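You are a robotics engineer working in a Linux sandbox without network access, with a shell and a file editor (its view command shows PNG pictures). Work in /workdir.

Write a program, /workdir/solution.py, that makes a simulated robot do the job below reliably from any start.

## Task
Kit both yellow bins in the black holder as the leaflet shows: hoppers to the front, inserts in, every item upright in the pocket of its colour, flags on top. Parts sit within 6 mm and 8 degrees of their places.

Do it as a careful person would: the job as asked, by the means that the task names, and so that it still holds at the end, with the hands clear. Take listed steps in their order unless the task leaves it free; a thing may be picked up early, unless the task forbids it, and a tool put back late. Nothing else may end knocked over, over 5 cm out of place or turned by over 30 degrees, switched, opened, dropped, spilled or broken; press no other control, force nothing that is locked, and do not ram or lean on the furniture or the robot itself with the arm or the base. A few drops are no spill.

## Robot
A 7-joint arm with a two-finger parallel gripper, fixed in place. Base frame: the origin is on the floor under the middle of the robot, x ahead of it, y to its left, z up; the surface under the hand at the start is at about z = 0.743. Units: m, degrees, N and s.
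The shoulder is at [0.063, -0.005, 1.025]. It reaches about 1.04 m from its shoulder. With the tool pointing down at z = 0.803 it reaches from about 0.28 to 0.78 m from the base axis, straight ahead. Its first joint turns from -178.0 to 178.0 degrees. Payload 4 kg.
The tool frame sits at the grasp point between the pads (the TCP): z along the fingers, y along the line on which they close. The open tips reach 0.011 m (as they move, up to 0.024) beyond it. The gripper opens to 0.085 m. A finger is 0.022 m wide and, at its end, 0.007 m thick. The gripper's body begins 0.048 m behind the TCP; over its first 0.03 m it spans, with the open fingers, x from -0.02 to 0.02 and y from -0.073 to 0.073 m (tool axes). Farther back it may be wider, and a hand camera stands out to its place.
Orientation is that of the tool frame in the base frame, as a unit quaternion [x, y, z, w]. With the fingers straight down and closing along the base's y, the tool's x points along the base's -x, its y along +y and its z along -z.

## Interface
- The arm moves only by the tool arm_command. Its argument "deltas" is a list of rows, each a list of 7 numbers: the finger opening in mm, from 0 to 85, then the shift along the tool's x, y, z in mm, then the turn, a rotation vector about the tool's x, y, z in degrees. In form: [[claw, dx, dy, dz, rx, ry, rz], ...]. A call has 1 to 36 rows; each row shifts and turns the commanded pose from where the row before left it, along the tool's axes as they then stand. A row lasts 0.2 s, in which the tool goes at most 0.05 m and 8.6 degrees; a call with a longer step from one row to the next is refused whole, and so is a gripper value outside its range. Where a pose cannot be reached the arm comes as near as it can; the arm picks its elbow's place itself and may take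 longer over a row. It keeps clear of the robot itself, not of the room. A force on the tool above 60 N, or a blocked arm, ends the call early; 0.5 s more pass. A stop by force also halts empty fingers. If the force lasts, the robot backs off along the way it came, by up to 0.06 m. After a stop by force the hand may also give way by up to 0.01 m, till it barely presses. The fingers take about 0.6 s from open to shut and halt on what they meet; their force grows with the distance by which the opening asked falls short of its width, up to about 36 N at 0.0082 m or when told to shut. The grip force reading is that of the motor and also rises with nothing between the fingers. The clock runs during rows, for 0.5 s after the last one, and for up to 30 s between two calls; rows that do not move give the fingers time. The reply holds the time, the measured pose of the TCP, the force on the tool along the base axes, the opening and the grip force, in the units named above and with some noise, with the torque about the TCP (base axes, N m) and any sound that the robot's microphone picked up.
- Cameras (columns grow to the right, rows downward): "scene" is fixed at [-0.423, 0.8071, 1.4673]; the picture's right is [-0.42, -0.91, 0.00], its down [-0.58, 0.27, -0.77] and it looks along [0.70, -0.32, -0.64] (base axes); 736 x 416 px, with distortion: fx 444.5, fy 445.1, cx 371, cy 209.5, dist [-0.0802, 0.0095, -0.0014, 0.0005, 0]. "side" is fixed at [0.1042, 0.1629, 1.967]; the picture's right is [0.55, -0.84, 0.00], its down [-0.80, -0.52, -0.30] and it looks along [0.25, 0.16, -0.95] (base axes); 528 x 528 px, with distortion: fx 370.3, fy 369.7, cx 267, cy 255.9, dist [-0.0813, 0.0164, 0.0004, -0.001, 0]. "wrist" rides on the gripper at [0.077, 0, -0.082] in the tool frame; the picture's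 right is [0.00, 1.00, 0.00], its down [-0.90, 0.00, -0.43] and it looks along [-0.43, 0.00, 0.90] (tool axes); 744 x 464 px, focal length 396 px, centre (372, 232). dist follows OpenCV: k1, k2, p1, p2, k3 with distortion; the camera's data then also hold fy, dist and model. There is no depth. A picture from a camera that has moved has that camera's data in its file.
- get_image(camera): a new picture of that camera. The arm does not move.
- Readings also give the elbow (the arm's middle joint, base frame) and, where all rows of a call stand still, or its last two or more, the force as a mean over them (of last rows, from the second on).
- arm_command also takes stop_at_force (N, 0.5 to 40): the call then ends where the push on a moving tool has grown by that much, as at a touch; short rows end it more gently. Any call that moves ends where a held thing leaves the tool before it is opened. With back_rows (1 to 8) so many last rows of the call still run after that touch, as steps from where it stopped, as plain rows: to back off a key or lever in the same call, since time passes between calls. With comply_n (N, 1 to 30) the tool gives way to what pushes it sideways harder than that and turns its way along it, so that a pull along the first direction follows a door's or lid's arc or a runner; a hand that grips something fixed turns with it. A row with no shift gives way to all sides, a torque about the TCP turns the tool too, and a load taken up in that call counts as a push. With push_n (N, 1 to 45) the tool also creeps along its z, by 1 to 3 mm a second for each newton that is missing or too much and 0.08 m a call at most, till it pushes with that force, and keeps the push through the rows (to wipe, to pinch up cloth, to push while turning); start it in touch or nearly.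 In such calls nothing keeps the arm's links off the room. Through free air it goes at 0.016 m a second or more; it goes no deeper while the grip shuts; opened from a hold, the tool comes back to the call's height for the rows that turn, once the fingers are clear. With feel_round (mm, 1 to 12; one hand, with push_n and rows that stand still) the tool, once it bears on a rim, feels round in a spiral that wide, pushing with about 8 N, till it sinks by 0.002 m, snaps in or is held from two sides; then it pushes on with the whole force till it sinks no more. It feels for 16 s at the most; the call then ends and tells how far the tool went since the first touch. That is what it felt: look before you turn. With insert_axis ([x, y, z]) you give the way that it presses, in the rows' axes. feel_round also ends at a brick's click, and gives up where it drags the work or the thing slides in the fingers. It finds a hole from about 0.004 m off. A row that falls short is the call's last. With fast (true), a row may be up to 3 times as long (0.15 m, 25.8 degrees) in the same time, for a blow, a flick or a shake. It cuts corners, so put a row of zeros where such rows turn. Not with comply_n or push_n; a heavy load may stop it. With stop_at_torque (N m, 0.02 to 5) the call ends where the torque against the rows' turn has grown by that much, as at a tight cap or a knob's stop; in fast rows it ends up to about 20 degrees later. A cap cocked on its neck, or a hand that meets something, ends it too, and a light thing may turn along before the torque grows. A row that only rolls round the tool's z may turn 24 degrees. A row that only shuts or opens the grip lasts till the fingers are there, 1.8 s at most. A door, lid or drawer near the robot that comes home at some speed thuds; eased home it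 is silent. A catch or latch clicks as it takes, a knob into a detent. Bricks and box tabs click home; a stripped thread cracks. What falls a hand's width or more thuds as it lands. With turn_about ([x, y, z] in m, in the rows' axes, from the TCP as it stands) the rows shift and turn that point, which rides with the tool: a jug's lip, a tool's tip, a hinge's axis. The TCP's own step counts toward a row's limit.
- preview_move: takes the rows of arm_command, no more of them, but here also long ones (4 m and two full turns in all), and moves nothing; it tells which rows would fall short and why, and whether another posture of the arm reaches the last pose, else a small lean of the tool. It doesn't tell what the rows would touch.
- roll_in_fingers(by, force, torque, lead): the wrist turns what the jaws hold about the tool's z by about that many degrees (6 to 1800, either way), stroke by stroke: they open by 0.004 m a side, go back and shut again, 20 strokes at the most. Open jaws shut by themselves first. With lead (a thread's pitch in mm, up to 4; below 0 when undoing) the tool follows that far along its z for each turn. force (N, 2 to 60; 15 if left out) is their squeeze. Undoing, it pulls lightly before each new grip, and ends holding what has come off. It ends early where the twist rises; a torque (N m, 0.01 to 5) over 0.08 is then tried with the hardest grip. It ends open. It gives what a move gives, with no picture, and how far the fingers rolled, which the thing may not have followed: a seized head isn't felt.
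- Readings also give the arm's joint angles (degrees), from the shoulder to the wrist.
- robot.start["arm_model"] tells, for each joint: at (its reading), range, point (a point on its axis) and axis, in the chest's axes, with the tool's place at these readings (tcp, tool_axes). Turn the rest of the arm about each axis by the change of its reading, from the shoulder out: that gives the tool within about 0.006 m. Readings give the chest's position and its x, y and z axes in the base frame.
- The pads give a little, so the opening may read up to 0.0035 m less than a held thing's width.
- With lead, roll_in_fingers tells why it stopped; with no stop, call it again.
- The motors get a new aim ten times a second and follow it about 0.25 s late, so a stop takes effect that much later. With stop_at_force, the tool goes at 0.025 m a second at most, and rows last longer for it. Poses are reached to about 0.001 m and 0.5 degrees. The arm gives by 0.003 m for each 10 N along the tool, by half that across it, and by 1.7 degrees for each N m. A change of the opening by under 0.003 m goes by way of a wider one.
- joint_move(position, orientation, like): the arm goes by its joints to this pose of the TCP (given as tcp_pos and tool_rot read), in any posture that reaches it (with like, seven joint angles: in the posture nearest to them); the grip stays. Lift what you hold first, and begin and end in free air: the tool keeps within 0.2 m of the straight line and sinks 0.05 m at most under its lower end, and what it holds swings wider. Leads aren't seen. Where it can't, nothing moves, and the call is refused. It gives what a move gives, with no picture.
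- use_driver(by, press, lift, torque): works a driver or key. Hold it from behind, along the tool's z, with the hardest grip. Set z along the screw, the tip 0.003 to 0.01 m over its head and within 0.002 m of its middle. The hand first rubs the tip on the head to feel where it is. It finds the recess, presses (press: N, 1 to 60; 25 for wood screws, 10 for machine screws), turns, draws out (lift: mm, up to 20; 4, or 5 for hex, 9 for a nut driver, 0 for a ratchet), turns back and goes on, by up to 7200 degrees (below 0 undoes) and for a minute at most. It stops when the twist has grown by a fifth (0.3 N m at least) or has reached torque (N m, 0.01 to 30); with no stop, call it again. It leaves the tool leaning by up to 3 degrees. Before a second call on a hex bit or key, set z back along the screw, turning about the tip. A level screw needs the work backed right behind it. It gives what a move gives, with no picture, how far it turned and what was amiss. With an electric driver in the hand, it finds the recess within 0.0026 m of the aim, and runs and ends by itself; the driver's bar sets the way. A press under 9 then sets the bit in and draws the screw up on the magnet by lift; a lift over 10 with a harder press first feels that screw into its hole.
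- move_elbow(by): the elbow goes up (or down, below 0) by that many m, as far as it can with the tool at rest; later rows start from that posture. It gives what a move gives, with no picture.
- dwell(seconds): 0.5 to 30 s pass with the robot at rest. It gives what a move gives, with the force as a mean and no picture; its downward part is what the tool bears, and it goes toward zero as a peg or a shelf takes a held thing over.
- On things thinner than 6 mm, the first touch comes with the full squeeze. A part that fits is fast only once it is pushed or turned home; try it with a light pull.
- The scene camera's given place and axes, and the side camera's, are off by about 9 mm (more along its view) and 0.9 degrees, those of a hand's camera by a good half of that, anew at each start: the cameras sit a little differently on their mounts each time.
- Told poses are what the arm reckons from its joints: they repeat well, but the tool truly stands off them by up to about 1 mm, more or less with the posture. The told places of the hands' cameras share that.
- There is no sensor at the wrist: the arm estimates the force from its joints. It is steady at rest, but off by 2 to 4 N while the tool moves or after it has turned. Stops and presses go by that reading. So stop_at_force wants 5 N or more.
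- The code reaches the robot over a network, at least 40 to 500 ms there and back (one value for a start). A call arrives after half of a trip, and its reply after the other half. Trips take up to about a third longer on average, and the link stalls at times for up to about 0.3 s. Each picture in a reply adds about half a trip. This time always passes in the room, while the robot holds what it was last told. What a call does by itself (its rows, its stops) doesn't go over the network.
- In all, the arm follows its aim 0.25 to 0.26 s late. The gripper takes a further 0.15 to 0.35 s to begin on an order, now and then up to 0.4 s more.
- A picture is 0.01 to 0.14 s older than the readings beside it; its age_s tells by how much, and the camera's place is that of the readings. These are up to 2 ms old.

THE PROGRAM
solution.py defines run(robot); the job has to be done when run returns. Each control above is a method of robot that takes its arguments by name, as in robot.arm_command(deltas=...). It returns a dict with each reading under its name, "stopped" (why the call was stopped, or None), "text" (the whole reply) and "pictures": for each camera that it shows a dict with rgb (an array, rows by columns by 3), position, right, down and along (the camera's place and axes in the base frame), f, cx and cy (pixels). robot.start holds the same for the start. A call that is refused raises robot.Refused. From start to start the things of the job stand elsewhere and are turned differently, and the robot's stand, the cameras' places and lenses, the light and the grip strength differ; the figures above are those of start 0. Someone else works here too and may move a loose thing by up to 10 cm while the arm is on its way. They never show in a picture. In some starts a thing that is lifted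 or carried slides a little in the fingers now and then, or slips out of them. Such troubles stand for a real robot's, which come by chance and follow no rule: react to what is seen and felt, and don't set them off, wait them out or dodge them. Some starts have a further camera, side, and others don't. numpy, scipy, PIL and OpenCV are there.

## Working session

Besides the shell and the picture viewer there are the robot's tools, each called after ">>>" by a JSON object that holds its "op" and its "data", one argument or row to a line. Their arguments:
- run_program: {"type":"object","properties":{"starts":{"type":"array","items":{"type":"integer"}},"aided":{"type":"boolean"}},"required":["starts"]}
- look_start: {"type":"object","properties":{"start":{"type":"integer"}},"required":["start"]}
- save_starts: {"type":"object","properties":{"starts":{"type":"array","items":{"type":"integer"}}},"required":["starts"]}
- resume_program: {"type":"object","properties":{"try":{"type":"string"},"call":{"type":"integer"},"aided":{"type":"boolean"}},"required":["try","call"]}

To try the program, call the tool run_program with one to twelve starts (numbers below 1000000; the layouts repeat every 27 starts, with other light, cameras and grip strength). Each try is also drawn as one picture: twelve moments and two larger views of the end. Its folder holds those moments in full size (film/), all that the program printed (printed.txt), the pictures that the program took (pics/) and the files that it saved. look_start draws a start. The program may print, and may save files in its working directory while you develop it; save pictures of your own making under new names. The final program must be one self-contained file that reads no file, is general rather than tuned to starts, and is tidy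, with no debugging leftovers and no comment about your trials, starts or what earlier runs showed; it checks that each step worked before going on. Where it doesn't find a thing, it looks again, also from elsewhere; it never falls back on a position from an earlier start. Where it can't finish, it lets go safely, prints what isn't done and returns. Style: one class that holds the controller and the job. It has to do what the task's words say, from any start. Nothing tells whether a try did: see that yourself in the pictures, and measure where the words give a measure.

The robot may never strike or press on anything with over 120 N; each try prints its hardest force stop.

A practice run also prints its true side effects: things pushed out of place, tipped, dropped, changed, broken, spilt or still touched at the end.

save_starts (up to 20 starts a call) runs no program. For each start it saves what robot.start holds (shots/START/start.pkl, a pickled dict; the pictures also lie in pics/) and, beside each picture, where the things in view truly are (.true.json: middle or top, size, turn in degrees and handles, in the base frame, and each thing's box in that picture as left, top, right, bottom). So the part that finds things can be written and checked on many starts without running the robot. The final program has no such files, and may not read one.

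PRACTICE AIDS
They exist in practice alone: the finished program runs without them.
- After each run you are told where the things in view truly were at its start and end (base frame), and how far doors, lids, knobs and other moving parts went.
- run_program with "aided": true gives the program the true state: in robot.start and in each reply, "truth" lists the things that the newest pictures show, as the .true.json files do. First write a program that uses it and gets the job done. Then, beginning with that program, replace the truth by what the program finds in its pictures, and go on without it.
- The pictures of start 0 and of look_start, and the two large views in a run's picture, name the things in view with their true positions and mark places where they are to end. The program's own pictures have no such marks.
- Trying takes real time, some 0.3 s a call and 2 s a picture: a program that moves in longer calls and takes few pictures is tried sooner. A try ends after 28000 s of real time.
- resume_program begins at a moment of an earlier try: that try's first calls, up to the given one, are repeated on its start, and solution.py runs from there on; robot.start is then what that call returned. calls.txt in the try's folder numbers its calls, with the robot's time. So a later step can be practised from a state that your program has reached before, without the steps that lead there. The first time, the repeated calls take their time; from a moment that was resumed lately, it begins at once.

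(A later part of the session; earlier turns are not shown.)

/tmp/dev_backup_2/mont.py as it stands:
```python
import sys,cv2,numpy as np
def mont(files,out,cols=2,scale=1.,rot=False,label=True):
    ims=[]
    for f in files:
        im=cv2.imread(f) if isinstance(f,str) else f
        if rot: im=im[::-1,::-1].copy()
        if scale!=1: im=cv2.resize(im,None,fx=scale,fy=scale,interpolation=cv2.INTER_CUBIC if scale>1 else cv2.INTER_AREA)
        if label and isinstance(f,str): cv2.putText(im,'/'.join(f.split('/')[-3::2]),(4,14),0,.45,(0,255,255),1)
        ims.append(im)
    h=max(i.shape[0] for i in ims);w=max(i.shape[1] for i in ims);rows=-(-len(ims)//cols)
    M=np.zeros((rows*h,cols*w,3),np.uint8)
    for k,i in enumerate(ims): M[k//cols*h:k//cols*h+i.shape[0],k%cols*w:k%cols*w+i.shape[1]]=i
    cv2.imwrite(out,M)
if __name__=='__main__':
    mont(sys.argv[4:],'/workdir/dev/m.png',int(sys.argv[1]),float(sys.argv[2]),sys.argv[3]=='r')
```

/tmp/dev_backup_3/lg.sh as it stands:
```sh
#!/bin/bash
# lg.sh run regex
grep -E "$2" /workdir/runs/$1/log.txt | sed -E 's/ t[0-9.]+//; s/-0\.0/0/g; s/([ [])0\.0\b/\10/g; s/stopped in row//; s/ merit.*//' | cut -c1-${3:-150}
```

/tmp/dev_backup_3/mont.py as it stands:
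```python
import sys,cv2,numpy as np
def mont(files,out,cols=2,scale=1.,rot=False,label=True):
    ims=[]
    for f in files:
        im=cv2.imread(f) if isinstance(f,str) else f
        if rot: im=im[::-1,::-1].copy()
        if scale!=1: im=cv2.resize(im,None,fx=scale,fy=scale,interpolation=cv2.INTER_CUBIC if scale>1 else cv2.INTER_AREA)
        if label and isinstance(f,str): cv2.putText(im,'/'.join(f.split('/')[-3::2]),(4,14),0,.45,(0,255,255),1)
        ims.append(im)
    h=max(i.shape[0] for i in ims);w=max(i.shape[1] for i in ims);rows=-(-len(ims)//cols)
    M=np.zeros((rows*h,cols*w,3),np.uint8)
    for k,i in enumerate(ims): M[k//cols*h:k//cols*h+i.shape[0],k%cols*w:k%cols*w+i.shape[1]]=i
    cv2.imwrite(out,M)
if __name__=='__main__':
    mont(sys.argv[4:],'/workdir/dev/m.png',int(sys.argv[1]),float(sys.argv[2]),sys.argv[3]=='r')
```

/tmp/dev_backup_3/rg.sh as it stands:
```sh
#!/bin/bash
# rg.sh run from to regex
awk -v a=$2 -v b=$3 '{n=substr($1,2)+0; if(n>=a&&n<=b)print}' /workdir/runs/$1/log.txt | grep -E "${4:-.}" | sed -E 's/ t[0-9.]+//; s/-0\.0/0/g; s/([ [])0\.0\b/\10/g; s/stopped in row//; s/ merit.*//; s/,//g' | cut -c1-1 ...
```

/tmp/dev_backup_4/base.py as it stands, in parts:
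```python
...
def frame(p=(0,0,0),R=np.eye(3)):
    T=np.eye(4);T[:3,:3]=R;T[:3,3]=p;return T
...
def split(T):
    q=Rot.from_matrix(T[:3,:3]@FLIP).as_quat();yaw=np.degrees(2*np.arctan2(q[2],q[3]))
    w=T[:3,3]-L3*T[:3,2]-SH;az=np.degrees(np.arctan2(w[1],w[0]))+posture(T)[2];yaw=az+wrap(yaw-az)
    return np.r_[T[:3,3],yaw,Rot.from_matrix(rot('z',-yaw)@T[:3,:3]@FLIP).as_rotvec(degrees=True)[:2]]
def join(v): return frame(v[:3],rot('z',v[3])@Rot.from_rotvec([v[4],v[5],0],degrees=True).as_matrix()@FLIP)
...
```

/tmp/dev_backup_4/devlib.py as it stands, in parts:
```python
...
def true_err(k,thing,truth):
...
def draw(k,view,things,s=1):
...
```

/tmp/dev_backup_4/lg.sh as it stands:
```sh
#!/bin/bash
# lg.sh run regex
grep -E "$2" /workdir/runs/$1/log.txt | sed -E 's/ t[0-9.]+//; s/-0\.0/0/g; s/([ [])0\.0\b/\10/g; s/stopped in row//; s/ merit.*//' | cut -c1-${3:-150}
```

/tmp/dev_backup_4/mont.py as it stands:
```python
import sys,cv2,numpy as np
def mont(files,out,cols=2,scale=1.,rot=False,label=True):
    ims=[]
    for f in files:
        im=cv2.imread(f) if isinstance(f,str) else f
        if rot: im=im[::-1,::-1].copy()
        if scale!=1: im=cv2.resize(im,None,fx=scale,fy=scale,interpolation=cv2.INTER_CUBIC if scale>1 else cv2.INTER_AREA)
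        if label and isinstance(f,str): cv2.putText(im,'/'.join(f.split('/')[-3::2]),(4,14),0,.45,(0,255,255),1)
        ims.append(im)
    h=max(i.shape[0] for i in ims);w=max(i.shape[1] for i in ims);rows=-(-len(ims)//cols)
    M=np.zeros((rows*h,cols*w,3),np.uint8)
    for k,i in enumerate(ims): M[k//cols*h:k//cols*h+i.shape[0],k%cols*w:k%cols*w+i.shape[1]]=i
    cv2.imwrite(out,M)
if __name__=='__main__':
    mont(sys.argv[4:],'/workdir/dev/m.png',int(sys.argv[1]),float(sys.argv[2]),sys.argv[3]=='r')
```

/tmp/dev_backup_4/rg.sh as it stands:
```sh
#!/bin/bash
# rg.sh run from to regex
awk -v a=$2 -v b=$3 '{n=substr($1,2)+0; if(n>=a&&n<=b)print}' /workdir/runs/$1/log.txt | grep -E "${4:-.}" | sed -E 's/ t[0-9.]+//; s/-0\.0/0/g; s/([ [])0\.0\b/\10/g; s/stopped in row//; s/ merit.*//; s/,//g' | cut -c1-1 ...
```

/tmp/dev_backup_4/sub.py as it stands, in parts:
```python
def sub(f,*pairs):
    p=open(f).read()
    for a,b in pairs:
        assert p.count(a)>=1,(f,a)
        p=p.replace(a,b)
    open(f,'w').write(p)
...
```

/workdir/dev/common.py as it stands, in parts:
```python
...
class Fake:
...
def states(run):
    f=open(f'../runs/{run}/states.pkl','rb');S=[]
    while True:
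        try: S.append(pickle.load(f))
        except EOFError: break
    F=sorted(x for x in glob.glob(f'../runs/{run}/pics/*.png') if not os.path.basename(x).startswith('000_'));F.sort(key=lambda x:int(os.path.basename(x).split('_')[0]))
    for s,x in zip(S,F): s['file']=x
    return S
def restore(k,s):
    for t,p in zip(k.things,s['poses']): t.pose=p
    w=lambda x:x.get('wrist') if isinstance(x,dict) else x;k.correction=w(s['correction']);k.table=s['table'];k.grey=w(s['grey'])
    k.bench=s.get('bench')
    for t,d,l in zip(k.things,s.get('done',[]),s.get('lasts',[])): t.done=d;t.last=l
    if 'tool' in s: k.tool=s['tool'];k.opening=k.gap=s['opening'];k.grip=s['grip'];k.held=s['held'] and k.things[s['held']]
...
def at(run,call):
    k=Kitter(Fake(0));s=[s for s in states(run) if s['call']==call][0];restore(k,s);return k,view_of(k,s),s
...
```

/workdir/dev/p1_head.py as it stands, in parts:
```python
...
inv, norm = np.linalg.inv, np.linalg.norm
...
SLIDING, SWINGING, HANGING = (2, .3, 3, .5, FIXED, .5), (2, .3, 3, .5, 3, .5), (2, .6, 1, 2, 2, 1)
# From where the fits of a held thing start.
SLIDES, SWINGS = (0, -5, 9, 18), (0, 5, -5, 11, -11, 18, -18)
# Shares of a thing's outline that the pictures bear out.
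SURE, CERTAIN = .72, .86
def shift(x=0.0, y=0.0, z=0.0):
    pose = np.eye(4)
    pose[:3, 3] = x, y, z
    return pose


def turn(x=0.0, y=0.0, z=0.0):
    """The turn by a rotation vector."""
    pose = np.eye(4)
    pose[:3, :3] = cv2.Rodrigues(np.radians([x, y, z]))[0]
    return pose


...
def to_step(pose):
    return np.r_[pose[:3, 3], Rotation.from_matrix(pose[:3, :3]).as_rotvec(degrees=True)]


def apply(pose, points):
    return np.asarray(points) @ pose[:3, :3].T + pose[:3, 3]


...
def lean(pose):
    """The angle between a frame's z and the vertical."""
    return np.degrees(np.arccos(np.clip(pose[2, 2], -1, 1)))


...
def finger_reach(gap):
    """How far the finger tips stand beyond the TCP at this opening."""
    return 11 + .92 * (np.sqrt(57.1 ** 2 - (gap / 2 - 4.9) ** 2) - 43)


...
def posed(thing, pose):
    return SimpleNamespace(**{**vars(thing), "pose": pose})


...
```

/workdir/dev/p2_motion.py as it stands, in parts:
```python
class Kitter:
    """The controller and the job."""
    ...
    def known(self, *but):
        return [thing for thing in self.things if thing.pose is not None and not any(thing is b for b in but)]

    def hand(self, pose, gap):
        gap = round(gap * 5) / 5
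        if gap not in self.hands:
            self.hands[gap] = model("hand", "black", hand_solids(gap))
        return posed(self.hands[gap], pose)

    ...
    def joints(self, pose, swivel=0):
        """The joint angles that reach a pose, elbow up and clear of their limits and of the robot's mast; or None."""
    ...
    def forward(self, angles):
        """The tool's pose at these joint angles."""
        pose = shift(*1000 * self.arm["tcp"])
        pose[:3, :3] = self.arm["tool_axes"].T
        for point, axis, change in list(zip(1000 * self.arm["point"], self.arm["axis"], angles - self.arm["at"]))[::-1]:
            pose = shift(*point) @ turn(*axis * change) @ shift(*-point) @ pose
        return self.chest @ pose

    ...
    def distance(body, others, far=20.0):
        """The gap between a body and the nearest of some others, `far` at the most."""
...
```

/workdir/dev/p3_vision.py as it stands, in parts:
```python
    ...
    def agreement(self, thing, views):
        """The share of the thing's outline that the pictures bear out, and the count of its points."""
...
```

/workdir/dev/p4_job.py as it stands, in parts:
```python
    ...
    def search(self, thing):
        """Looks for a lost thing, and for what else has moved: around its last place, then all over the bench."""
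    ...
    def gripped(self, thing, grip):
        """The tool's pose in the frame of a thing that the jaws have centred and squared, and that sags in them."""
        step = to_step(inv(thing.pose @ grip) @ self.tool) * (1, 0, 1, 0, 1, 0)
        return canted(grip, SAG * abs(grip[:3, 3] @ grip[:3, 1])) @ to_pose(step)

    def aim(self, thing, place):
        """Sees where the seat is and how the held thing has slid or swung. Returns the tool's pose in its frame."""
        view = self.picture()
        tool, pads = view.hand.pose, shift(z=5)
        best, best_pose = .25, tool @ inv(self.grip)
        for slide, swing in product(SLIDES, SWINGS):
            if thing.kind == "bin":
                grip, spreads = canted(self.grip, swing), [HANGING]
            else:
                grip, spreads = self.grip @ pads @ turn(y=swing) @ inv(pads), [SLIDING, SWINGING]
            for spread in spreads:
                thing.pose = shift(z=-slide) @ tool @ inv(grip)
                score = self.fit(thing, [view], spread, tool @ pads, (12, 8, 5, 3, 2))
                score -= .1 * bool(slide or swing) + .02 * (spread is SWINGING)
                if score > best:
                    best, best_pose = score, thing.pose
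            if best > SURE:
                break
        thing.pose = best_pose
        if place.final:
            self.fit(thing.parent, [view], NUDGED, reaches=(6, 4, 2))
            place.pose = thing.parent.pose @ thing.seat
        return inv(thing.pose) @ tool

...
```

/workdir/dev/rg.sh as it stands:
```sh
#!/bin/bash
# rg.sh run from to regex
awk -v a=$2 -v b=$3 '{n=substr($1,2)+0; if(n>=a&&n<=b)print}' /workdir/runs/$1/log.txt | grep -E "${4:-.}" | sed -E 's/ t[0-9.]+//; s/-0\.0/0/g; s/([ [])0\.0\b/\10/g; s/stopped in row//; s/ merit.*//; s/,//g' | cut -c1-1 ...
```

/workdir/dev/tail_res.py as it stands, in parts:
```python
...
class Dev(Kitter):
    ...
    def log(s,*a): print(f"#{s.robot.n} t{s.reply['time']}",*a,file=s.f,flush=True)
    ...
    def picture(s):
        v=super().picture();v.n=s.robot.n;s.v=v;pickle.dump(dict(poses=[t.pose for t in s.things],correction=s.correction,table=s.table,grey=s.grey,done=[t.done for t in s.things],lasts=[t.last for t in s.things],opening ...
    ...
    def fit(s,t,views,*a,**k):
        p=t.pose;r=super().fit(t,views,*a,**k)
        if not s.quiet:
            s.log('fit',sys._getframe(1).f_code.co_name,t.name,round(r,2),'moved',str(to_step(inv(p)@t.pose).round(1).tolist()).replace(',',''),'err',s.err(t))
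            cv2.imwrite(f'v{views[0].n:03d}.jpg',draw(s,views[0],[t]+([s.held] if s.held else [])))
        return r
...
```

```bash
cd /workdir/dev; ./rg.sh 024_start23 366 388 | cut -c1-135 | head -50; ls ../runs/024_start23/v3[78]*.jpg; R=../runs/024_start23; python3 mont.py 2 1 n $(ls $R/v37[5-9].jpg $R/v38[0-8].jpg | tail -5) $R/v409.jpg
```

```text
#366 aim brown carton 0.9 moved [-0.8 0.5 -0.1 0.3 0 0] err [0.2 0.1 0.3 -0.6 0.3 0]
#367 move lower True  [-0.6 0.6 0.3 -0.2 0 0] F [0.9 0.8 -0.8] 28.0
#368 move lower True  [0.8 -0.3 1.6 -0.3 0.1 0.2] F [-1.4 -0.9 3.9] 28.0
#369 fingers 35.0 35.2 0.1 
#370 move let_go True  [-0.6 0.1 -2.1 0 0 0] F [-0.8 -0.4 0.5] 35.2
#371 move put True  [-0.1 -0.3 0.2 0.1 -0.3 -0.3] F [0 -1.7 0.3] 35.2
#372 fit shows brown carton 0.86 moved [0.8 0.2 0 0 0 0] err [-0.5 0.2 0.2 -0.4 0 0]
#372 PICK pink carton tilt 0 at [0. 0.] w 28 depth 0 cant 0 z 111 lean 0 final True
#373 fingers 46.0 46.4 0.1 
#375 fit confirm pink carton 0.94 moved [0 -0.2 0 0 0 0.5] err [-0.5 -0.3 0.1 0.5 0 0]
#376 move pick True  [0.3 0.7 -0.7 -0.1 -0.1 0] F [-1.8 -0.6 1.0] 46.4
#377 fit confirm pink carton 0.96 moved [-0.3 0.1 0 0 0 -0.2] err [-0.7 0 0.1 0.3 0 0]
#378 move pick True  [0.6 -0.7 0.9 0 0.1 0.2] F [2.2 -0.4 0] 46.4
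#379 fit confirm pink carton 0.96 moved [0.2 -0.2 0 0 0 0.4] err [-0.7 -0.3 0.1 0.7 0 0]
#380 fingers 21 28.0 34.2 
#381 move pick True  [-0.4 0.2 -0.5 0.1 -0.1 0] F [1.2 -1.7 -2.1] 28.0
#382 move pick True  [-0.5 -0.1 -0.1 0.1 0.1 -0.1] F [1.9 -0.7 -2.8] 28.0
#384 aim pink carton 0.68 moved [-34.2 0 10.8 0 18.0 0] err [-0.3 -15.2 21.6 -0.4 18.2 34.0]
#385 move lower False  2: force [0.9 3.7 89.7 -0.1 -14.4 -0.1] F [-1.6 -0.1 -0.9] 28.0
#386 move put True  [-0.7 -0.2 -0.2 0.2 0.7 0.1] F [0 0.4 -0.9] 28.0
#387 move put True  [0.2 -0.9 -0.1 0 0 0] F [-2.3 0 -1.4] 28.0
#388 aim pink carton 0.69 moved [-33.6 0.2 10.2 0.1 17.9 0] err [0 -15.5 20.3 -0.3 18.2 34.0]
../runs/024_start23/v372.jpg
../runs/024_start23/v375.jpg
../runs/024_start23/v377.jpg
../runs/024_start23/v379.jpg
../runs/024_start23/v384.jpg
../runs/024_start23/v388.jpg
```

View /workdir/dev/m.png

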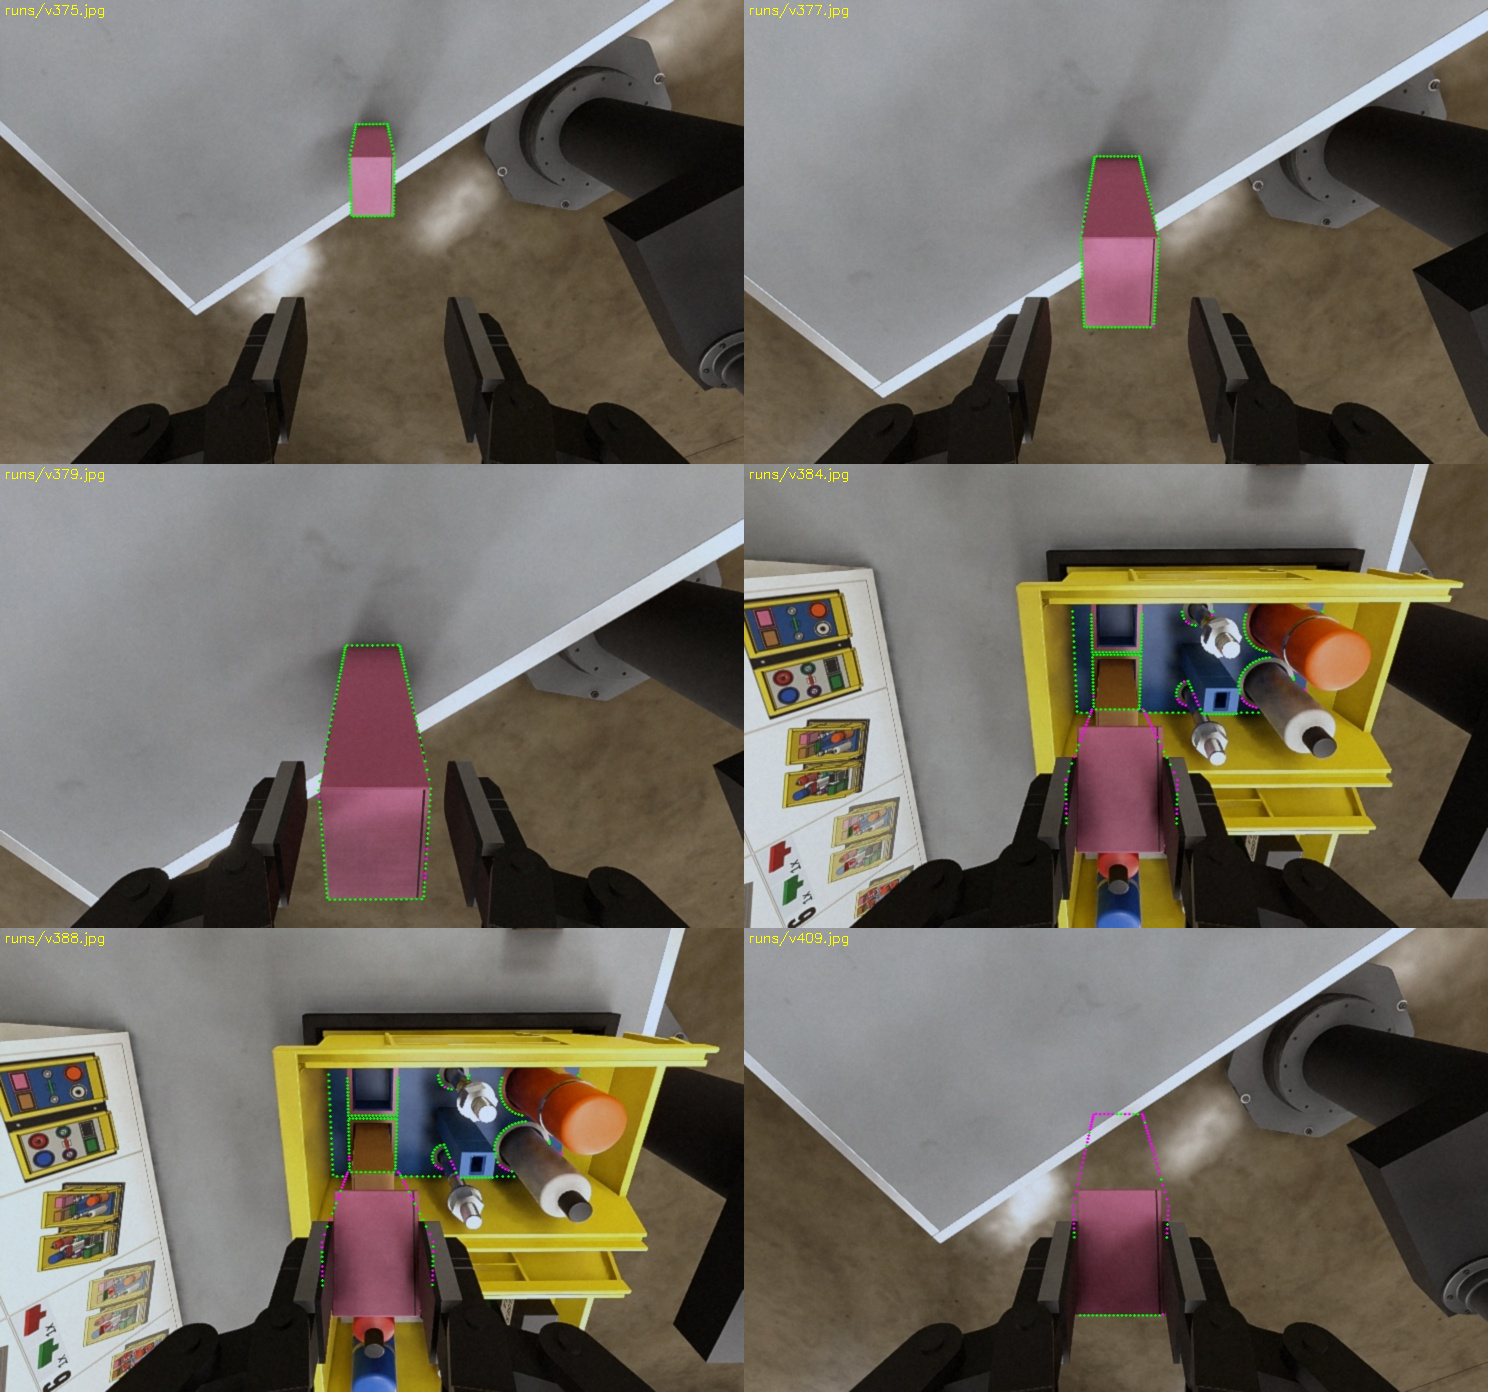

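```bash
cd /workdir/dev; cat common.py; grep -E '^ *(38[0-4])\b' ../runs/024_start23/calls.txt | cut -c1-400; ls ../runs/024_start23 | grep -v '^v[0-9]'; ./lg.sh 024_start23 REFUSED; grep -E '^#38[2-4] ' ../runs/024_start23/log.txt | cut -c1-60
```

```text
import sys,pickle,time,os
exec(''.join(open(f).read() for f in('p1_head.py','p2_motion.py','p3_vision.py','p4_job.py','devlib.py') if os.path.exists(f)))
from mont import mont
np.set_printoptions(suppress=True,linewidth=200)
class Fake:
    def __init__(s,n): s.start=pickle.load(open(f'../shots/{n}/start.pkl','rb'))
    def get_image(s,camera): return {'pictures':{camera:s.next}}
def set_truth(k,tr):
    for t,d in zip(ORDER(k),tr):
        t.pose=shift(d['centre'][0]*1000,d['centre'][1]*1000,d['foot_top_z'][0]*1000)@turn(z=d['yaw'])
        if t.kind=='bin': t.pose=t.pose@turn(z=180)@shift(y=11.5)
    k.flags[1].pose=k.flags[0].pose@shift(-80);k.racks['flag'].pose=k.flags[0].pose@shift(-40,0,-6);k.racks['anchor'].pose=k.items[6].pose@turn(z=1)@shift(30,0,-6)
def load(n):
    r=Fake(n);k=Kitter(r);V=[]
    if n==9:
        D=pickle.load(open('../runs/005_start9/views.pkl','rb'));x=np.load('../runs/005_start9/he.npy');k.correction=to_pose(np.r_[x[:3]*1000,np.degrees(x[3:6])])
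        for d in D: d['pic']=d
    else: D=pickle.load(open(f'../runs/006_start{n}/views.pkl','rb'))
    k.grey=k.bench_grey(np.vstack([d['pic']['rgb'] for d in D[:9]]).astype(np.float32))
    for d in D: r.next=d['pic'];V.append(k.picture())
    return r,k,V,D[0]['truth']

import glob,json
def states(run):
    f=open(f'../runs/{run}/states.pkl','rb');S=[]
    while True:
        try: S.append(pickle.load(f))
        except EOFError: break
    F=sorted(x for x in glob.glob(f'../runs/{run}/pics/*.png') if not os.path.basename(x).startswith('000_'));F.sort(key=lambda x:int(os.path.basename(x).split('_')[0]))
    for s,x in zip(S,F): s['file']=x
    return S
def restore(k,s):
    for t,p in zip(k.things,s['poses']): t.pose=p
    w=lambda x:x.get('wrist') if isinstance(x,dict) else x;k.correction=w(s['correction']);k.table=s['table'];k.grey=w(s['grey'])
    k.bench=s.get('bench')
    for t,d,l in zip(k.things,s.get('done',[]),s.get('lasts',[])): t.done=d;t.last=l
    if 'tool' in s: k.tool=s['tool'];k.opening=k.gap=s['opening'];k.grip=s['grip'];k.held=s['held'] and k.things[s['held']]
def view_of(k,s):
    d=json.load(open(s['file'][:-3]+'json'));d['rgb']=cv2.imread(s['file'])[:,:,::-1];k.robot.next=d;k.opening=s['opening'];k.tool=s['tool'];return k.picture()
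def at(run,call):
    k=Kitter(Fake(0));s=[s for s in states(run) if s['call']==call][0];restore(k,s);return k,view_of(k,s),s
def surveyed(run):
    """Kitter after the survey, its views, and the truth."""
    k=Kitter(Fake(int(run.split('start')[1])%27));D=pickle.load(open(f'../runs/{run}/survey.pkl','rb'));restore(k,D)
    n=int([l for l in open(f'../runs/{run}/log.txt') if 'SURVEY' in l][0].split()[0][1:])
    S=[s for s in states(run) if s['call']<=n];V=[view_of(k,s) for s in S];return k,V,S[0]['truth']
def why(k,t,p,g,gap):
    tool=p@g
    if k.joints(tool) is None: return 'J'
    h=k.hand(tool,gap)
    if apply(tool,h.wire)[:,2].min()<k.table+1.5: return 'table'
    if k.distance(h,[posed(t,p)],1)<1: return 'self'
    for o in k.known(t):
        if k.distance(h,[o])<1: return o.name
    return 'ok' if k.access(t,p,g,gap) else 'up'
380 979.3 s arm_command
381 981.5 s arm_command
382 983.5 s arm_command
383 987.6 s joint_move
384 988.1 s get_image
calls.txt
end.pkl
film
film.png
log.txt
pics
printed.txt
solution.py
states.pkl
survey.pkl
#661 REFUSED joint_move [-14.0, 28.0, 0, 56.0, 4.0, 94.0, -60.0] [-19.0, -22.0, 0, 124.0, -19.0, 41.0, 30.0] it found no way there; nothing moved
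#382 t983.5 move pick True  [-0.5 -0.1 -0.1 0.1 0.1 -0.1] F 
#384 t987.6 aim pink carton 0.68 moved [-34.2 0.0 10.8 0.0 1
```

```bash
cd /workdir/dev; cat > t30.py <<'E'
from common import *
run='024_start23'
k=Kitter(Fake(23));S={s['call']:s for s in states(run)}
restore(k,S[379]);t=k.items[11];a=S[375]['tool'];b=S[384]['tool'];g=S[384]['grip']
ja,jb=k.joints(a),k.joints(b);print(ja.round(),jb.round(),k.table)
for j in np.linspace(ja,jb,15):
    p=k.forward(j);body=posed(t,p@inv(g));d=[(round(k.distance(body,[o],60)),o.name) for o in k.known(t)]
    print(apply(inv(k.holder.pose),p[:3,3]).round(),round(180-lean(p)),round(apply(body.pose,body.wire)[:,2].min()-k.table),min(d))
for c in (379,384):
    print([(x['name'],x['centre'],x['tilt']) for x in S[c]['truth'] if x['tilt']>1])
E
python3 t30.py; python3 - <<'E'
import glob,re
for f in sorted(glob.glob('/workdir/runs/0[12]*/log.txt')):
    first=False
    for l in open(f):
        if ' PICK ' in l: first=True;pk=l
        elif first and ' aim ' in l:
            first=False
            m=re.search(r'moved \[(.*?)\]',l)
            if not m: continue
            v=[float(x) for x in m.group(1).replace(',','').split()]
            if abs(v[4])>3.5 or abs(v[3])>3.5: print(f.split('/')[3],' '.join(pk.split()[3:7]),re.search(r'depth \S+',pk) and re.search(r'depth \S+',pk).group(0),l.split()[0],l.split('aim')[1].strip()[-85:])
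E
```

```text
[ 48.  28.   0.  74.   0.  77. -84.] [-17.  37.   0.  59.   0.  84. -73.] 740.1122319572181
[-431. -139.  276.] 0 164 (60, 'black carton')
[-405. -105.  277.] 0 164 (60, 'black carton')
[-377.  -74.  277.] 0 164 (60, 'black carton')
[-346.  -45.  277.] 0 165 (60, 'black carton')
[-312.  -18.  277.] 0 165 (60, 'black carton')
[-276.    6.  277.] 0 165 (60, 'black carton')
[-237.   27.  277.] 0 165 (43, 'yellow bin')
[-197.   44.  277.] 0 165 (32, 'yellow bin')
[-155.   59.  277.] 0 165 (22, 'blue can')
[-111.   70.  277.] 0 164 (22, 'blue can')
[-67.  77. 277.] 0 164 (17, 'red cartridge')
[-21.  81. 277.] 0 164 (17, 'red cartridge')
[ 24.  81. 276.] 0 164 (31, 'yellow bin')
[ 70.  77. 276.] 0 164 (31, 'yellow bin')
[116.  69. 276.] 0 163 (31, 'brown carton')
[]
[('shim carton', [0.603, -0.136, 0.949], 34)]
019_start12 red flag tilt -90 depth 2.5 #320 red flag 0.89 moved [-0.1 -2.0 -0.6 -4.8 0.1 -0.1] err [-0.4 1.4 0.2 0.0 85.7 91.0]
019_start12 red flag tilt 90 depth 2.5 #340 red flag 0.88 moved [-0.1 3.8 0.8 6.6 0.1 0.1] err [-0.5 0.6 1.8 -0.2 96.6 90.0]
019_start17 green flag tilt 90 depth 2.5 #748 green flag 0.86 moved [0.0 2.4 -0.0 3.6 -0.1 -0.1] err
020_start19 yellow bin tilt 0 depth 0 #1454 yellow bin 0.64 moved [-0.6 -8.5 -3.7 -4.6 0.4 -0.3] err [0.2 -0.9 1.5 -0.3 5.0 5.0]
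024_start23 pink carton tilt 0 depth 0 #384  carton 0.68 moved [-34.2 0.0 10.8 0.0 18.0 0.0] err [-0.3 -15.2 21.6 -0.4 18.2 34.0]
```

```bash
cd /workdir/dev; n=$(grep 'PICK green flag' ../runs/024_start24/log.txt | head -1 | cut -d' ' -f1 | tr -d '#'); ./rg.sh 024_start24 $n $((n+75)) 'PICK|aim|lower False|SAY|REFUSED|LOSE|fingers' | head -50
```

```text
#377 PICK green flag tilt 30 at [-7.  0.] w 6 depth 0 cant 0 z 51 lean 0 final True
#378 fingers 24.0 23.9 0.1 
#385 fingers 0 6.0 34.7 
#390 aim green flag 0.76 moved [0.1 0 0 0 0 0] err 
#392 aim green flag 0.79 moved [0.9 0 0 0 0 0] err 
#394 move lower False  7: force [-0.3 0.5 25.5 0.1 0.2 0.2] F [1.6 -2.3 1.5] 6.0
#397 aim green flag 0.78 moved [0.1 0 0.2 0 0 0] err 
#399 aim green flag 0.74 moved [1.1 0.1 0.2 0 0 0] err 
#401 move lower False  6: force [-0.1 0.5 25.9 0 0.3 0] F [-0.7 -0.2 1.3] 6.0
#404 aim green flag 0.81 moved [0.1 0 0.3 0 0 0] err 
#406 aim green flag 0.72 moved [1.1 0.1 -0.1 0 0 0] err 
#408 move lower False  6: force [0.1 0.1 26.5 0.5 0.4 -0.3] F [-0.7 0.6 1.9] 6.0
#411 aim green flag 0.78 moved [0.1 0.1 0.3 0 0 0] err 
#413 aim green flag 0.86 moved [2.5 0 -1.8 0 0 0] err 
#415 move lower False  10: force [1.1 -0.5 11.2 0.3 -0.1 0.3] F [-2.4 -2.7 1.9] 6.0
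#418 aim green flag 0.73 moved [0.1 0.1 0 0 0 0] err 
#420 aim green flag 0.77 moved [1.4 0 -0.2 0 -0.2 0] err 
#422 move lower False  6: force [0.1 0.1 26.5 0 0.1 0.1] F [0 0.8 2.3] 6.0
#425 aim green flag 0.85 moved [1.3 0 -9.0 0 -0.6 0] err 
#427 aim green flag 0.85 moved [1.1 -0.1 -9.0 0 0 0] err 
#429 move lower False  8: force [0.3 0.2 25.7 0 0 -0.3] F [-2.3 0.5 0] 6.0
#434 aim green flag 0.85 moved [0.5 0 -9.6 0 0 0] err 
#436 aim green flag 0.74 moved [1.3 0 -0.7 0 0 0] err 
#439 aim green flag 0.85 moved [0.5 0 -9.7 0 0 0] err 
#441 aim green flag 0.74 moved [1.2 0 -0.5 0 0 0] err 
#444 aim green flag 0.85 moved [0.5 0 -9.6 0 0 0] err 
#446 aim green flag 0.86 moved [-2.9 0 -10.3 0 5.0 0] err 
#448 move lower False  10: force [1.5 1.3 25.6 -0.3 0.4 0] F [-0.6 -0.9 1.8] 6.0
#451 aim green flag 0.85 moved [0.4 0.1 -9.6 0 0 0] err 
```

```bash
cd /workdir/dev; ./rg.sh 024_start24 451 500 'PICK|aim|lower False|SAY|REFUSED|LOSE|fingers|shows' | head -30; python3 - <<'E'
import cv2
F=[]
for n in (390,392,413,425,427,436):
    im=cv2.imread(f'../runs/024_start24/v{n}.jpg')[90:400,220:530];F.append(f'/tmp/c{n}.png');cv2.imwrite(F[-1],cv2.resize(im,None,fx=1.6,fy=1.6,interpolation=cv2.INTER_CUBIC))
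import os;os.system('python3 mont.py 3 1 n '+' '.join(F))
E
```

```text
#451 aim green flag 0.85 moved [0.4 0.1 -9.6 0 0 0] err 
#453 aim green flag 0.85 moved [0.4 0 -9.6 0 0 0.1] err 
#455 move lower False  11: force [1.1 2.1 12.2 0 0.3 0] F [-1.3 -1.7 1.6] 6.0
#456 fingers 24.0 23.9 0 
#459 fit shows green flag 0.77 moved [0.3 -0.2 0 0 0 0] err 
#459 SAY green flag: couldn't be set down there
#460 PICK green flag tilt 30 at [ 7. -0.] w 6 depth 0 cant 0 z 51 lean 0 final True
#460 fingers 24.0 23.9 0.1 
#467 fingers 0 6.0 34.4 
#471 aim green flag 0.82 moved [0.1 0 -0.2 0 0 0] err 
#473 aim green flag 0.87 moved [0.1 0 -0.1 0 0 0] err 
#476 fingers 13.0 12.7 0 
#479 fit shows green flag 0.94 moved [0 0.4 0 0 0 -0.1] err 
#480 fingers 85.0 84.8 0 
#488 fit shows green can 0.8 moved [0.1 0.1 0 0 0 0] err 
#488 fit shows wood flag rack 0.9 moved [2.0 -0.2 0 0 0 0.1] err 
#488 fit shows wood anchor rack 0.87 moved [0 0.2 0 0 0 0] err 
#488 fit shows purple bottle 0.64 moved [-1.3 -0.3 0 0 0 0] err [-0.9 -0.3 0.6 0 0 0]
#488 fit shows teal bottle 0.51 moved [-0.3 0 0 0 0 0] err [-0.7 0.7 0.6 0 0 0]
#488 fit shows red cartridge 0.68 moved [-0.8 0 0 0 0 0] err [-1.3 0.1 1.1 0 0 0]
#488 fit shows blue can 0.72 moved [-1.2 0.1 0 0 0 0] err [-0.8 1.0 0.6 0 0 0]
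#488 fit shows green carton 0.72 moved [-1.8 0 0 0 0 0] err [-0.3 0.6 0.6 -0.1 0 0]
#488 fit shows black carton 0.51 moved [-1.0 -0.1 0 0 0 0] err [-0.7 -0.3 0.6 -0.3 0 0]
#488 fit shows steel anchor 0.79 moved [-0.5 0.3 0 0 0 0] err [-1.3 0.1 0.6 0 0 0]
#488 fit shows steel anchor 0.75 moved [-0.4 0.1 0 0 0 0] err [-0.8 0.4 0.6 0 0 0]
#488 fit shows white cartridge 0.77 moved [-0.5 0.5 0 0 0 0] err [-1.0 0.5 1.1 0 0 0]
#488 fit shows orange can 0.81 moved [-0.1 -0.2 0 0 0 0] err 
#488 fit shows brown carton 0.78 moved [-0.6 0.6 0 0 0 0] err [-1.3 0.8 0.6 -0.5 0 0]
#488 fit shows pink carton 0.73 moved [-0.3 0.6 0 0 0 0] err [-0.9 1.0 0.6 0.4 0 0]
#488 fit shows red flag 0.76 moved [-0.4 0.1 0 0 0 0] err [-0.9 0.4 0.3 -0.3 0 0]
```

View /workdir/dev/m.png

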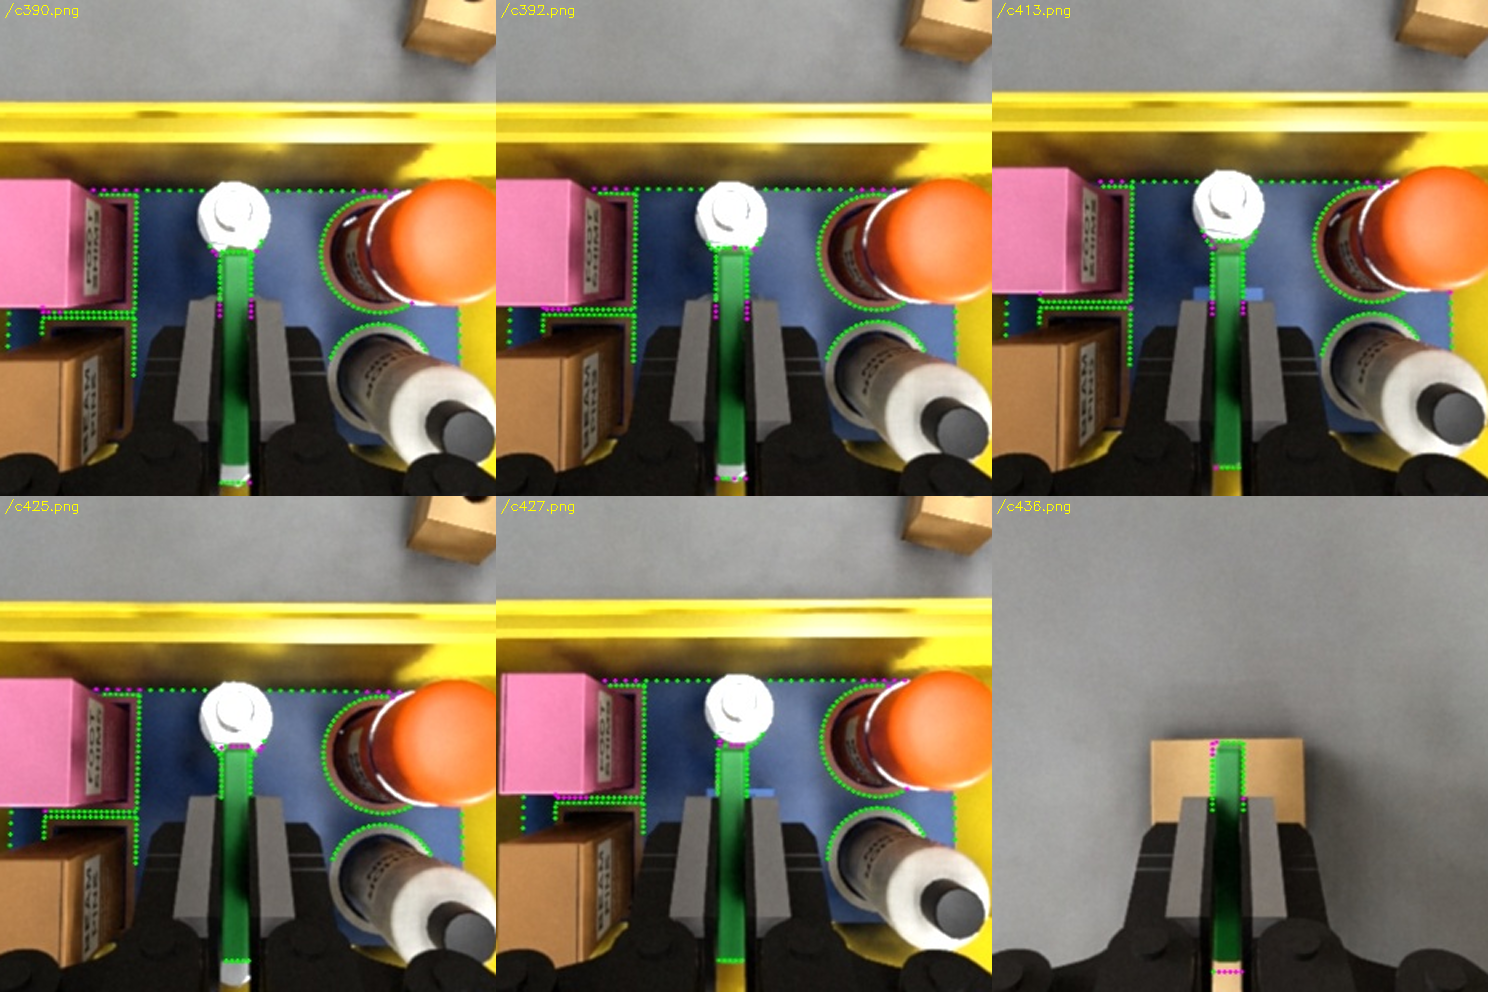

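```bash
cd /workdir/dev; rm -rf /tmp/dev_backup_5; cp -r /workdir/dev /tmp/dev_backup_5; cat sub.py; cat devlib.py; python3 - <<'E'
from sub import *
sub('p1_head.py',("SLIDES, SWINGS = (0, -5, 9, 18), (0, 5, -5, 11, -11, 18, -18)","SLIDES, SWINGS = (0, -5, 8, 16, 23), (0, 5, -5, 11, -11, 18, -18, 26, -26, 35, -35)"))
sub('p4_job.py',
('''    def aim(self, thing, place):
        """Sees where the seat is and how the held thing has slid or swung. Returns the tool's pose in its frame."""
        view = self.picture()
        tool, pads = view.hand.pose, shift(z=5)
''','''    def aim(self, thing, place, missed):
        """Sees where the seat is and how the held thing has slid or swung. Returns the tool's pose in its frame.

        Until the place has been missed, the thing is rather taken to sit as it was gripped.
        """
        view = self.picture()
        tool, pads = view.hand.pose, shift(z=5)
        doubt, enough = (.03, CERTAIN) if missed else (.1, SURE)
'''),
('''                grip, spreads = self.grip @ pads @ turn(y=swing) @ inv(pads), [SLIDING, SWINGING]
''','''                grip = self.grip @ pads @ turn(y=swing) @ inv(pads)
                spreads = [SWINGING] if swing else [SLIDING, SWINGING]
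'''),
("score -= .1 * bool(slide or swing)","score -= doubt * bool(slide or swing)"),
('''            if best > SURE:
                break
        thing.pose = best_pose
        if place.final:''','''            if best > enough:
                break
        thing.pose = best_pose
        if place.final:'''))
E
cat > t26.py <<'E'
from common import *
F=[]
for a in sys.argv[1:]:
  for missed in (False,True):
    run,c=a.split(':');k,v,s=at(run,int(c));t=k.held;k.picture=lambda:v;t0=time.time()
    g=k.aim(t,SimpleNamespace(final=True),missed);print(a,missed,to_step(k.grip@inv(g)).round(1),np.round(k.agreement(t,[v]),2),true_err(k,t,s['truth']),round(time.time()-t0,1))
  im=draw(k,v,[t,t.parent],2)[230:,400:1100];F.append(f'/tmp/c{len(F)}.png');cv2.imwrite(F[-1],im)
os.system('python3 mont.py 3 0.6 n '+' '.join(F))
E
python3 t26.py 024_start23:384 024_start23:396 024_start23:409 024_start24:390 024_start24:404 024_start24:436
```

```text
def sub(f,*pairs):
    p=open(f).read()
    for a,b in pairs:
        assert p.count(a)>=1,(f,a)
        p=p.replace(a,b)
    open(f,'w').write(p)
def between(f,a,b,new):
    p=open(f).read();i=p.index(a);j=p.index(b,i) if b else len(p)
    open(f,'w').write(p[:i]+new+p[j:])
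ORDER=lambda k:[k.inserts[0],k.bins[0],k.items[3],k.items[2],k.items[0],k.items[1],k.items[4],k.items[5],k.flags[0],k.inserts[1],k.bins[1],k.items[10],k.items[11],k.items[6],k.items[7],k.items[8]]
def true_err(k,thing,truth):
    if not truth or thing.pose is None: return None
    names={'bin':'kit bin','insert':'pocket insert','anchor':'floor anchor','red flag':'kit flag','blue can':'chain spray can','red cartridge':'grease cartridge','purple bottle':'threadlocker bottle','teal bottle':'oil bottle','green carton':'sensor carton','black carton':'fuse carton','brown carton':'safety pin carton','pink carton':'shim carton','white cartridge':'resin cartridge'}
    n=names.get(thing.kind) or names.get(thing.name);c=apply(thing.pose,(thing.low+thing.high)/2)
    ts=[t for t in truth if t['name']==n]
    if not ts: return None
    t=min(ts,key=lambda t:norm(np.array(t['centre'])*1000-c))
    dy=bearing(thing.pose[:2,0])-t['yaw']+(180 if thing.kind=='bin' else 0);dy=0 if thing.kind in RADIUS else wrap(dy) if thing.kind in('bin','insert') else wrap(2*dy)/2
    return np.r_[c-np.array(t['centre'])*1000,dy,lean(thing.pose),t['tilt']].round(1).tolist()
def draw(k,view,things,s=1):
    im=np.clip(view.rgb*140,0,255).astype(np.uint8)[:,:,::-1];im=cv2.resize(im,None,fx=s,fy=s,interpolation=cv2.INTER_CUBIC)
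    for t in things:
        if t.pose is None: continue
        m=k.edges(t,view,3)
        for p,w,d in zip(k.pixels(view,apply(inv(k.eye(view))@t.pose,m.points)),m.weight,m.miss):
            cv2.circle(im,tuple(((p+.5)*s*16-8).astype(int).tolist()),12,(0,255,0) if w>.3 and abs(d)<1.5 else (255,0,255),-1,cv2.LINE_AA,4)
    return im
024_start23:384 False [-45.2  -0.2 -10.2  -0.1  24.3  -0. ] [ 0.75 78.  ] [-0.4, -10.1, -1.6, -0.4, 24.5, 34.0] 2.4
024_start23:384 True [-45.2  -0.2 -10.2  -0.1  24.3  -0. ] [ 0.75 78.  ] [-0.4, -10.1, -1.6, -0.4, 24.5, 34.0] 2.4
024_start23:396 False [-44.3  -0.   -9.9   0.   24.    0. ] [ 0.63 79.  ] [0.1, -12.9, -3.8, 0.6, 24.1, 37.0] 2.3
024_start23:396 True [-44.3  -0.   -9.9   0.   24.    0. ] [ 0.63 79.  ] [0.1, -12.9, -3.8, 0.6, 24.1, 37.0] 2.3
024_start23:409 False [-54.4  -0.3  -8.   -0.1  28.7  -0.2] [ 0.79 72.  ] [8.2, -6.2, -5.8, -0.4, 29.1, 42.0] 1.6
024_start23:409 True [-54.4  -0.3  -8.   -0.1  28.7  -0.2] [ 0.79 72.  ] [8.2, -6.2, -5.8, -0.4, 29.1, 42.0] 1.6
024_start24:390 False [ 0.1  0.   0.   0.  -0.   0. ] [ 0.76 36.  ] None 0.2
024_start24:390 True [-6.9  0.  -0.2  0.  10.3  0. ] [ 0.87 34.  ] None 2.4
024_start24:404 False [0.1 0.  0.3 0.  0.  0. ] [ 0.81 37.  ] None 0.2
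024_start24:404 True [ 4.3  0.1 -7.5  0.  -5.1  0. ] [ 0.86 32.  ] None 2.2
024_start24:436 False [ 1.3 -0.  -0.7 -0.  -0.  -0. ] [ 0.74 37.  ] None 0.1
024_start24:436 True [-2.1 -0.  -9.  -0.   4.3 -0. ] [ 0.86 31.  ] None 1.5
```

```bash
cd /workdir/dev; python3 - <<'E'
from sub import *
sub('p4_job.py',
('''    def aim(self, thing, place, missed):
        """Sees where the seat is and how the held thing has slid or swung. Returns the tool's pose in its frame.

        Until the place has been missed, the thing is rather taken to sit as it was gripped.
        """
''','''    def aim(self, thing, place):
        """Sees where the seat is and how the held thing has slid or swung. Returns the tool's pose in its frame."""
'''),
('''        doubt, enough = (.03, CERTAIN) if missed else (.1, SURE)
''',''),("score -= doubt *","score -= .1 *"),("best > enough","best > SURE"),
("thing.pose = shift(z=-slide) @ tool @ inv(grip)","thing.pose = tool @ inv(grip) @ shift(z=-slide)"))
E
cat > t26.py <<'E'
from common import *
F=[]
for a in sys.argv[1:]:
    run,c=a.split(':');k,v,s=at(run,int(c));t=k.held;k.picture=lambda:v;t0=time.time()
    g=k.aim(t,SimpleNamespace(final=True));print(a,to_step(k.grip@inv(g)).round(1),np.round(k.agreement(t,[v]),2),true_err(k,t,s['truth']),round(time.time()-t0,1))
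    im=draw(k,v,[t,t.parent],2)[230:,400:1100];F.append(f'/tmp/c{len(F)}.png');cv2.imwrite(F[-1],im)
os.system('python3 mont.py 3 0.6 n '+' '.join(F))
E
python3 t26.py 024_start23:384 024_start23:388 024_start23:396 024_start23:409 024_start24:390 024_start24:425 024_start24:436
```

```text
024_start23:384 [-40.3   0.  -18.7   0.   18.6   0. ] [ 0.64 79.  ] [-0.3, -9.5, -8.0, -0.4, 18.8, 34.0] 2.3
024_start23:388 [-40.5  -0.1 -18.9  -0.   18.6  -0. ] [ 0.61 79.  ] [-0.1, -9.1, -9.0, -0.3, 18.9, 34.0] 3.4
024_start23:396 [-46.9  -0.2 -16.1  -0.   21.3  -0. ] [ 0.65 77.  ] [0.0, -7.8, -9.0, 0.5, 21.4, 37.0] 2.3
024_start23:409 [-49.6  -0.    2.7   0.   25.8   0. ] [ 0.48 78.  ] [10.1, -7.2, 6.2, -0.1, 26.1, 42.0] 1.6
024_start24:390 [ 0.1  0.   0.   0.  -0.   0. ] [ 0.76 36.  ] None 0.2
024_start24:425 [ 1.3  0.1 -7.9  0.  -0.   0. ] [ 0.83 31.  ] None 1.1
024_start24:436 [ 1.3 -0.  -0.7 -0.  -0.  -0. ] [ 0.74 37.  ] None 0.1
```

```bash
cd /workdir/dev; cat > t30.py <<'E'
from common import *
for c in (384,396,409):
    k,v,s=at('024_start23',c);t=k.held;tool=v.hand.pose
    tr=[x for x in s['truth'] if x['name']=='shim carton'][0];print(tr)
    nom=tool@inv(k.grip)
    for sg in(1,-1):
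        p=nom@turn(y=sg*(tr['tilt']));p[:3,3]=np.array(tr['centre'])*1000-p[:3,2]*59;t.pose=p
        print(sg,'top in tool',apply(inv(tool)@p,(0,0,118)).round(1),'nominal',apply(inv(tool)@nom,(0,0,118)).round(1),k.agreement(t,[v]),end=' -> ')
        print(k.fit(t,[v],SWINGING,tool@shift(z=5),(12,8,5,3,2)),apply(inv(tool)@t.pose,(0,0,118)).round(1),lean(t.pose),finger_reach(28))
E
python3 t30.py
```

```text
{'name': 'shim carton', 'centre': [0.603, -0.136, 0.949], 'size': [0.04, 0.028, 0.118], 'yaw': -90.0, 'tilt': 34, 'foot_top_z': [0.889, 1.01]}
1 top in tool [ 1.3 -0.2 18.2] nominal [-0.6  0.  -5.7] (np.float64(0.5584415584415584), 72) -> 0.9324324324324325 [ 0.2  0.1 18.2] 34.40444838683106 23.300588504181093
-1 top in tool [-64.7  -0.2  17.9] nominal [-0.6  0.  -5.7] (np.float64(0.1652892561983471), 116) -> 0.26666666666666666 [-64.2  -0.3  20.5] 35.157756385853645 23.300588504181093
{'name': 'shim carton', 'centre': [0.603, -0.133, 0.952], 'size': [0.04, 0.028, 0.118], 'yaw': -91.0, 'tilt': 37, 'foot_top_z': [0.892, 1.011]}
1 top in tool [ 1.6  0.2 17.4] nominal [-0.6 -0.  -5.7] (np.float64(0.7105263157894737), 71) -> 0.9324324324324325 [ 0.4  0.3 18.3] 37.565812084864305 23.300588504181093
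-1 top in tool [-69.4   0.2  17.1] nominal [-0.6 -0.  -5.7] (np.float64(0.24786324786324787), 112) -> 0.24369747899159663 [-68.    0.2  20.5] 39.32507663816621 23.300588504181093
{'name': 'shim carton', 'centre': [0.366, 0.401, 0.954], 'size': [0.04, 0.028, 0.118], 'yaw': -35.0, 'tilt': 42, 'foot_top_z': [0.897, 1.012]}
1 top in tool [ 2.5 -0.1 18.9] nominal [-0.6  0.  -5.7] (np.float64(0.3116883116883117), 72) -> 0.9324324324324325 [ 0.6 -0.  19. ] 43.705219551170615 23.300588504181093
-1 top in tool [-76.5  -0.1  18.6] nominal [-0.6  0.  -5.7] (np.float64(0.08771929824561403), 109) -> 0.08849557522123894 [-76.6  -0.1  18.3] 41.37128001711314 23.300588504181093
```

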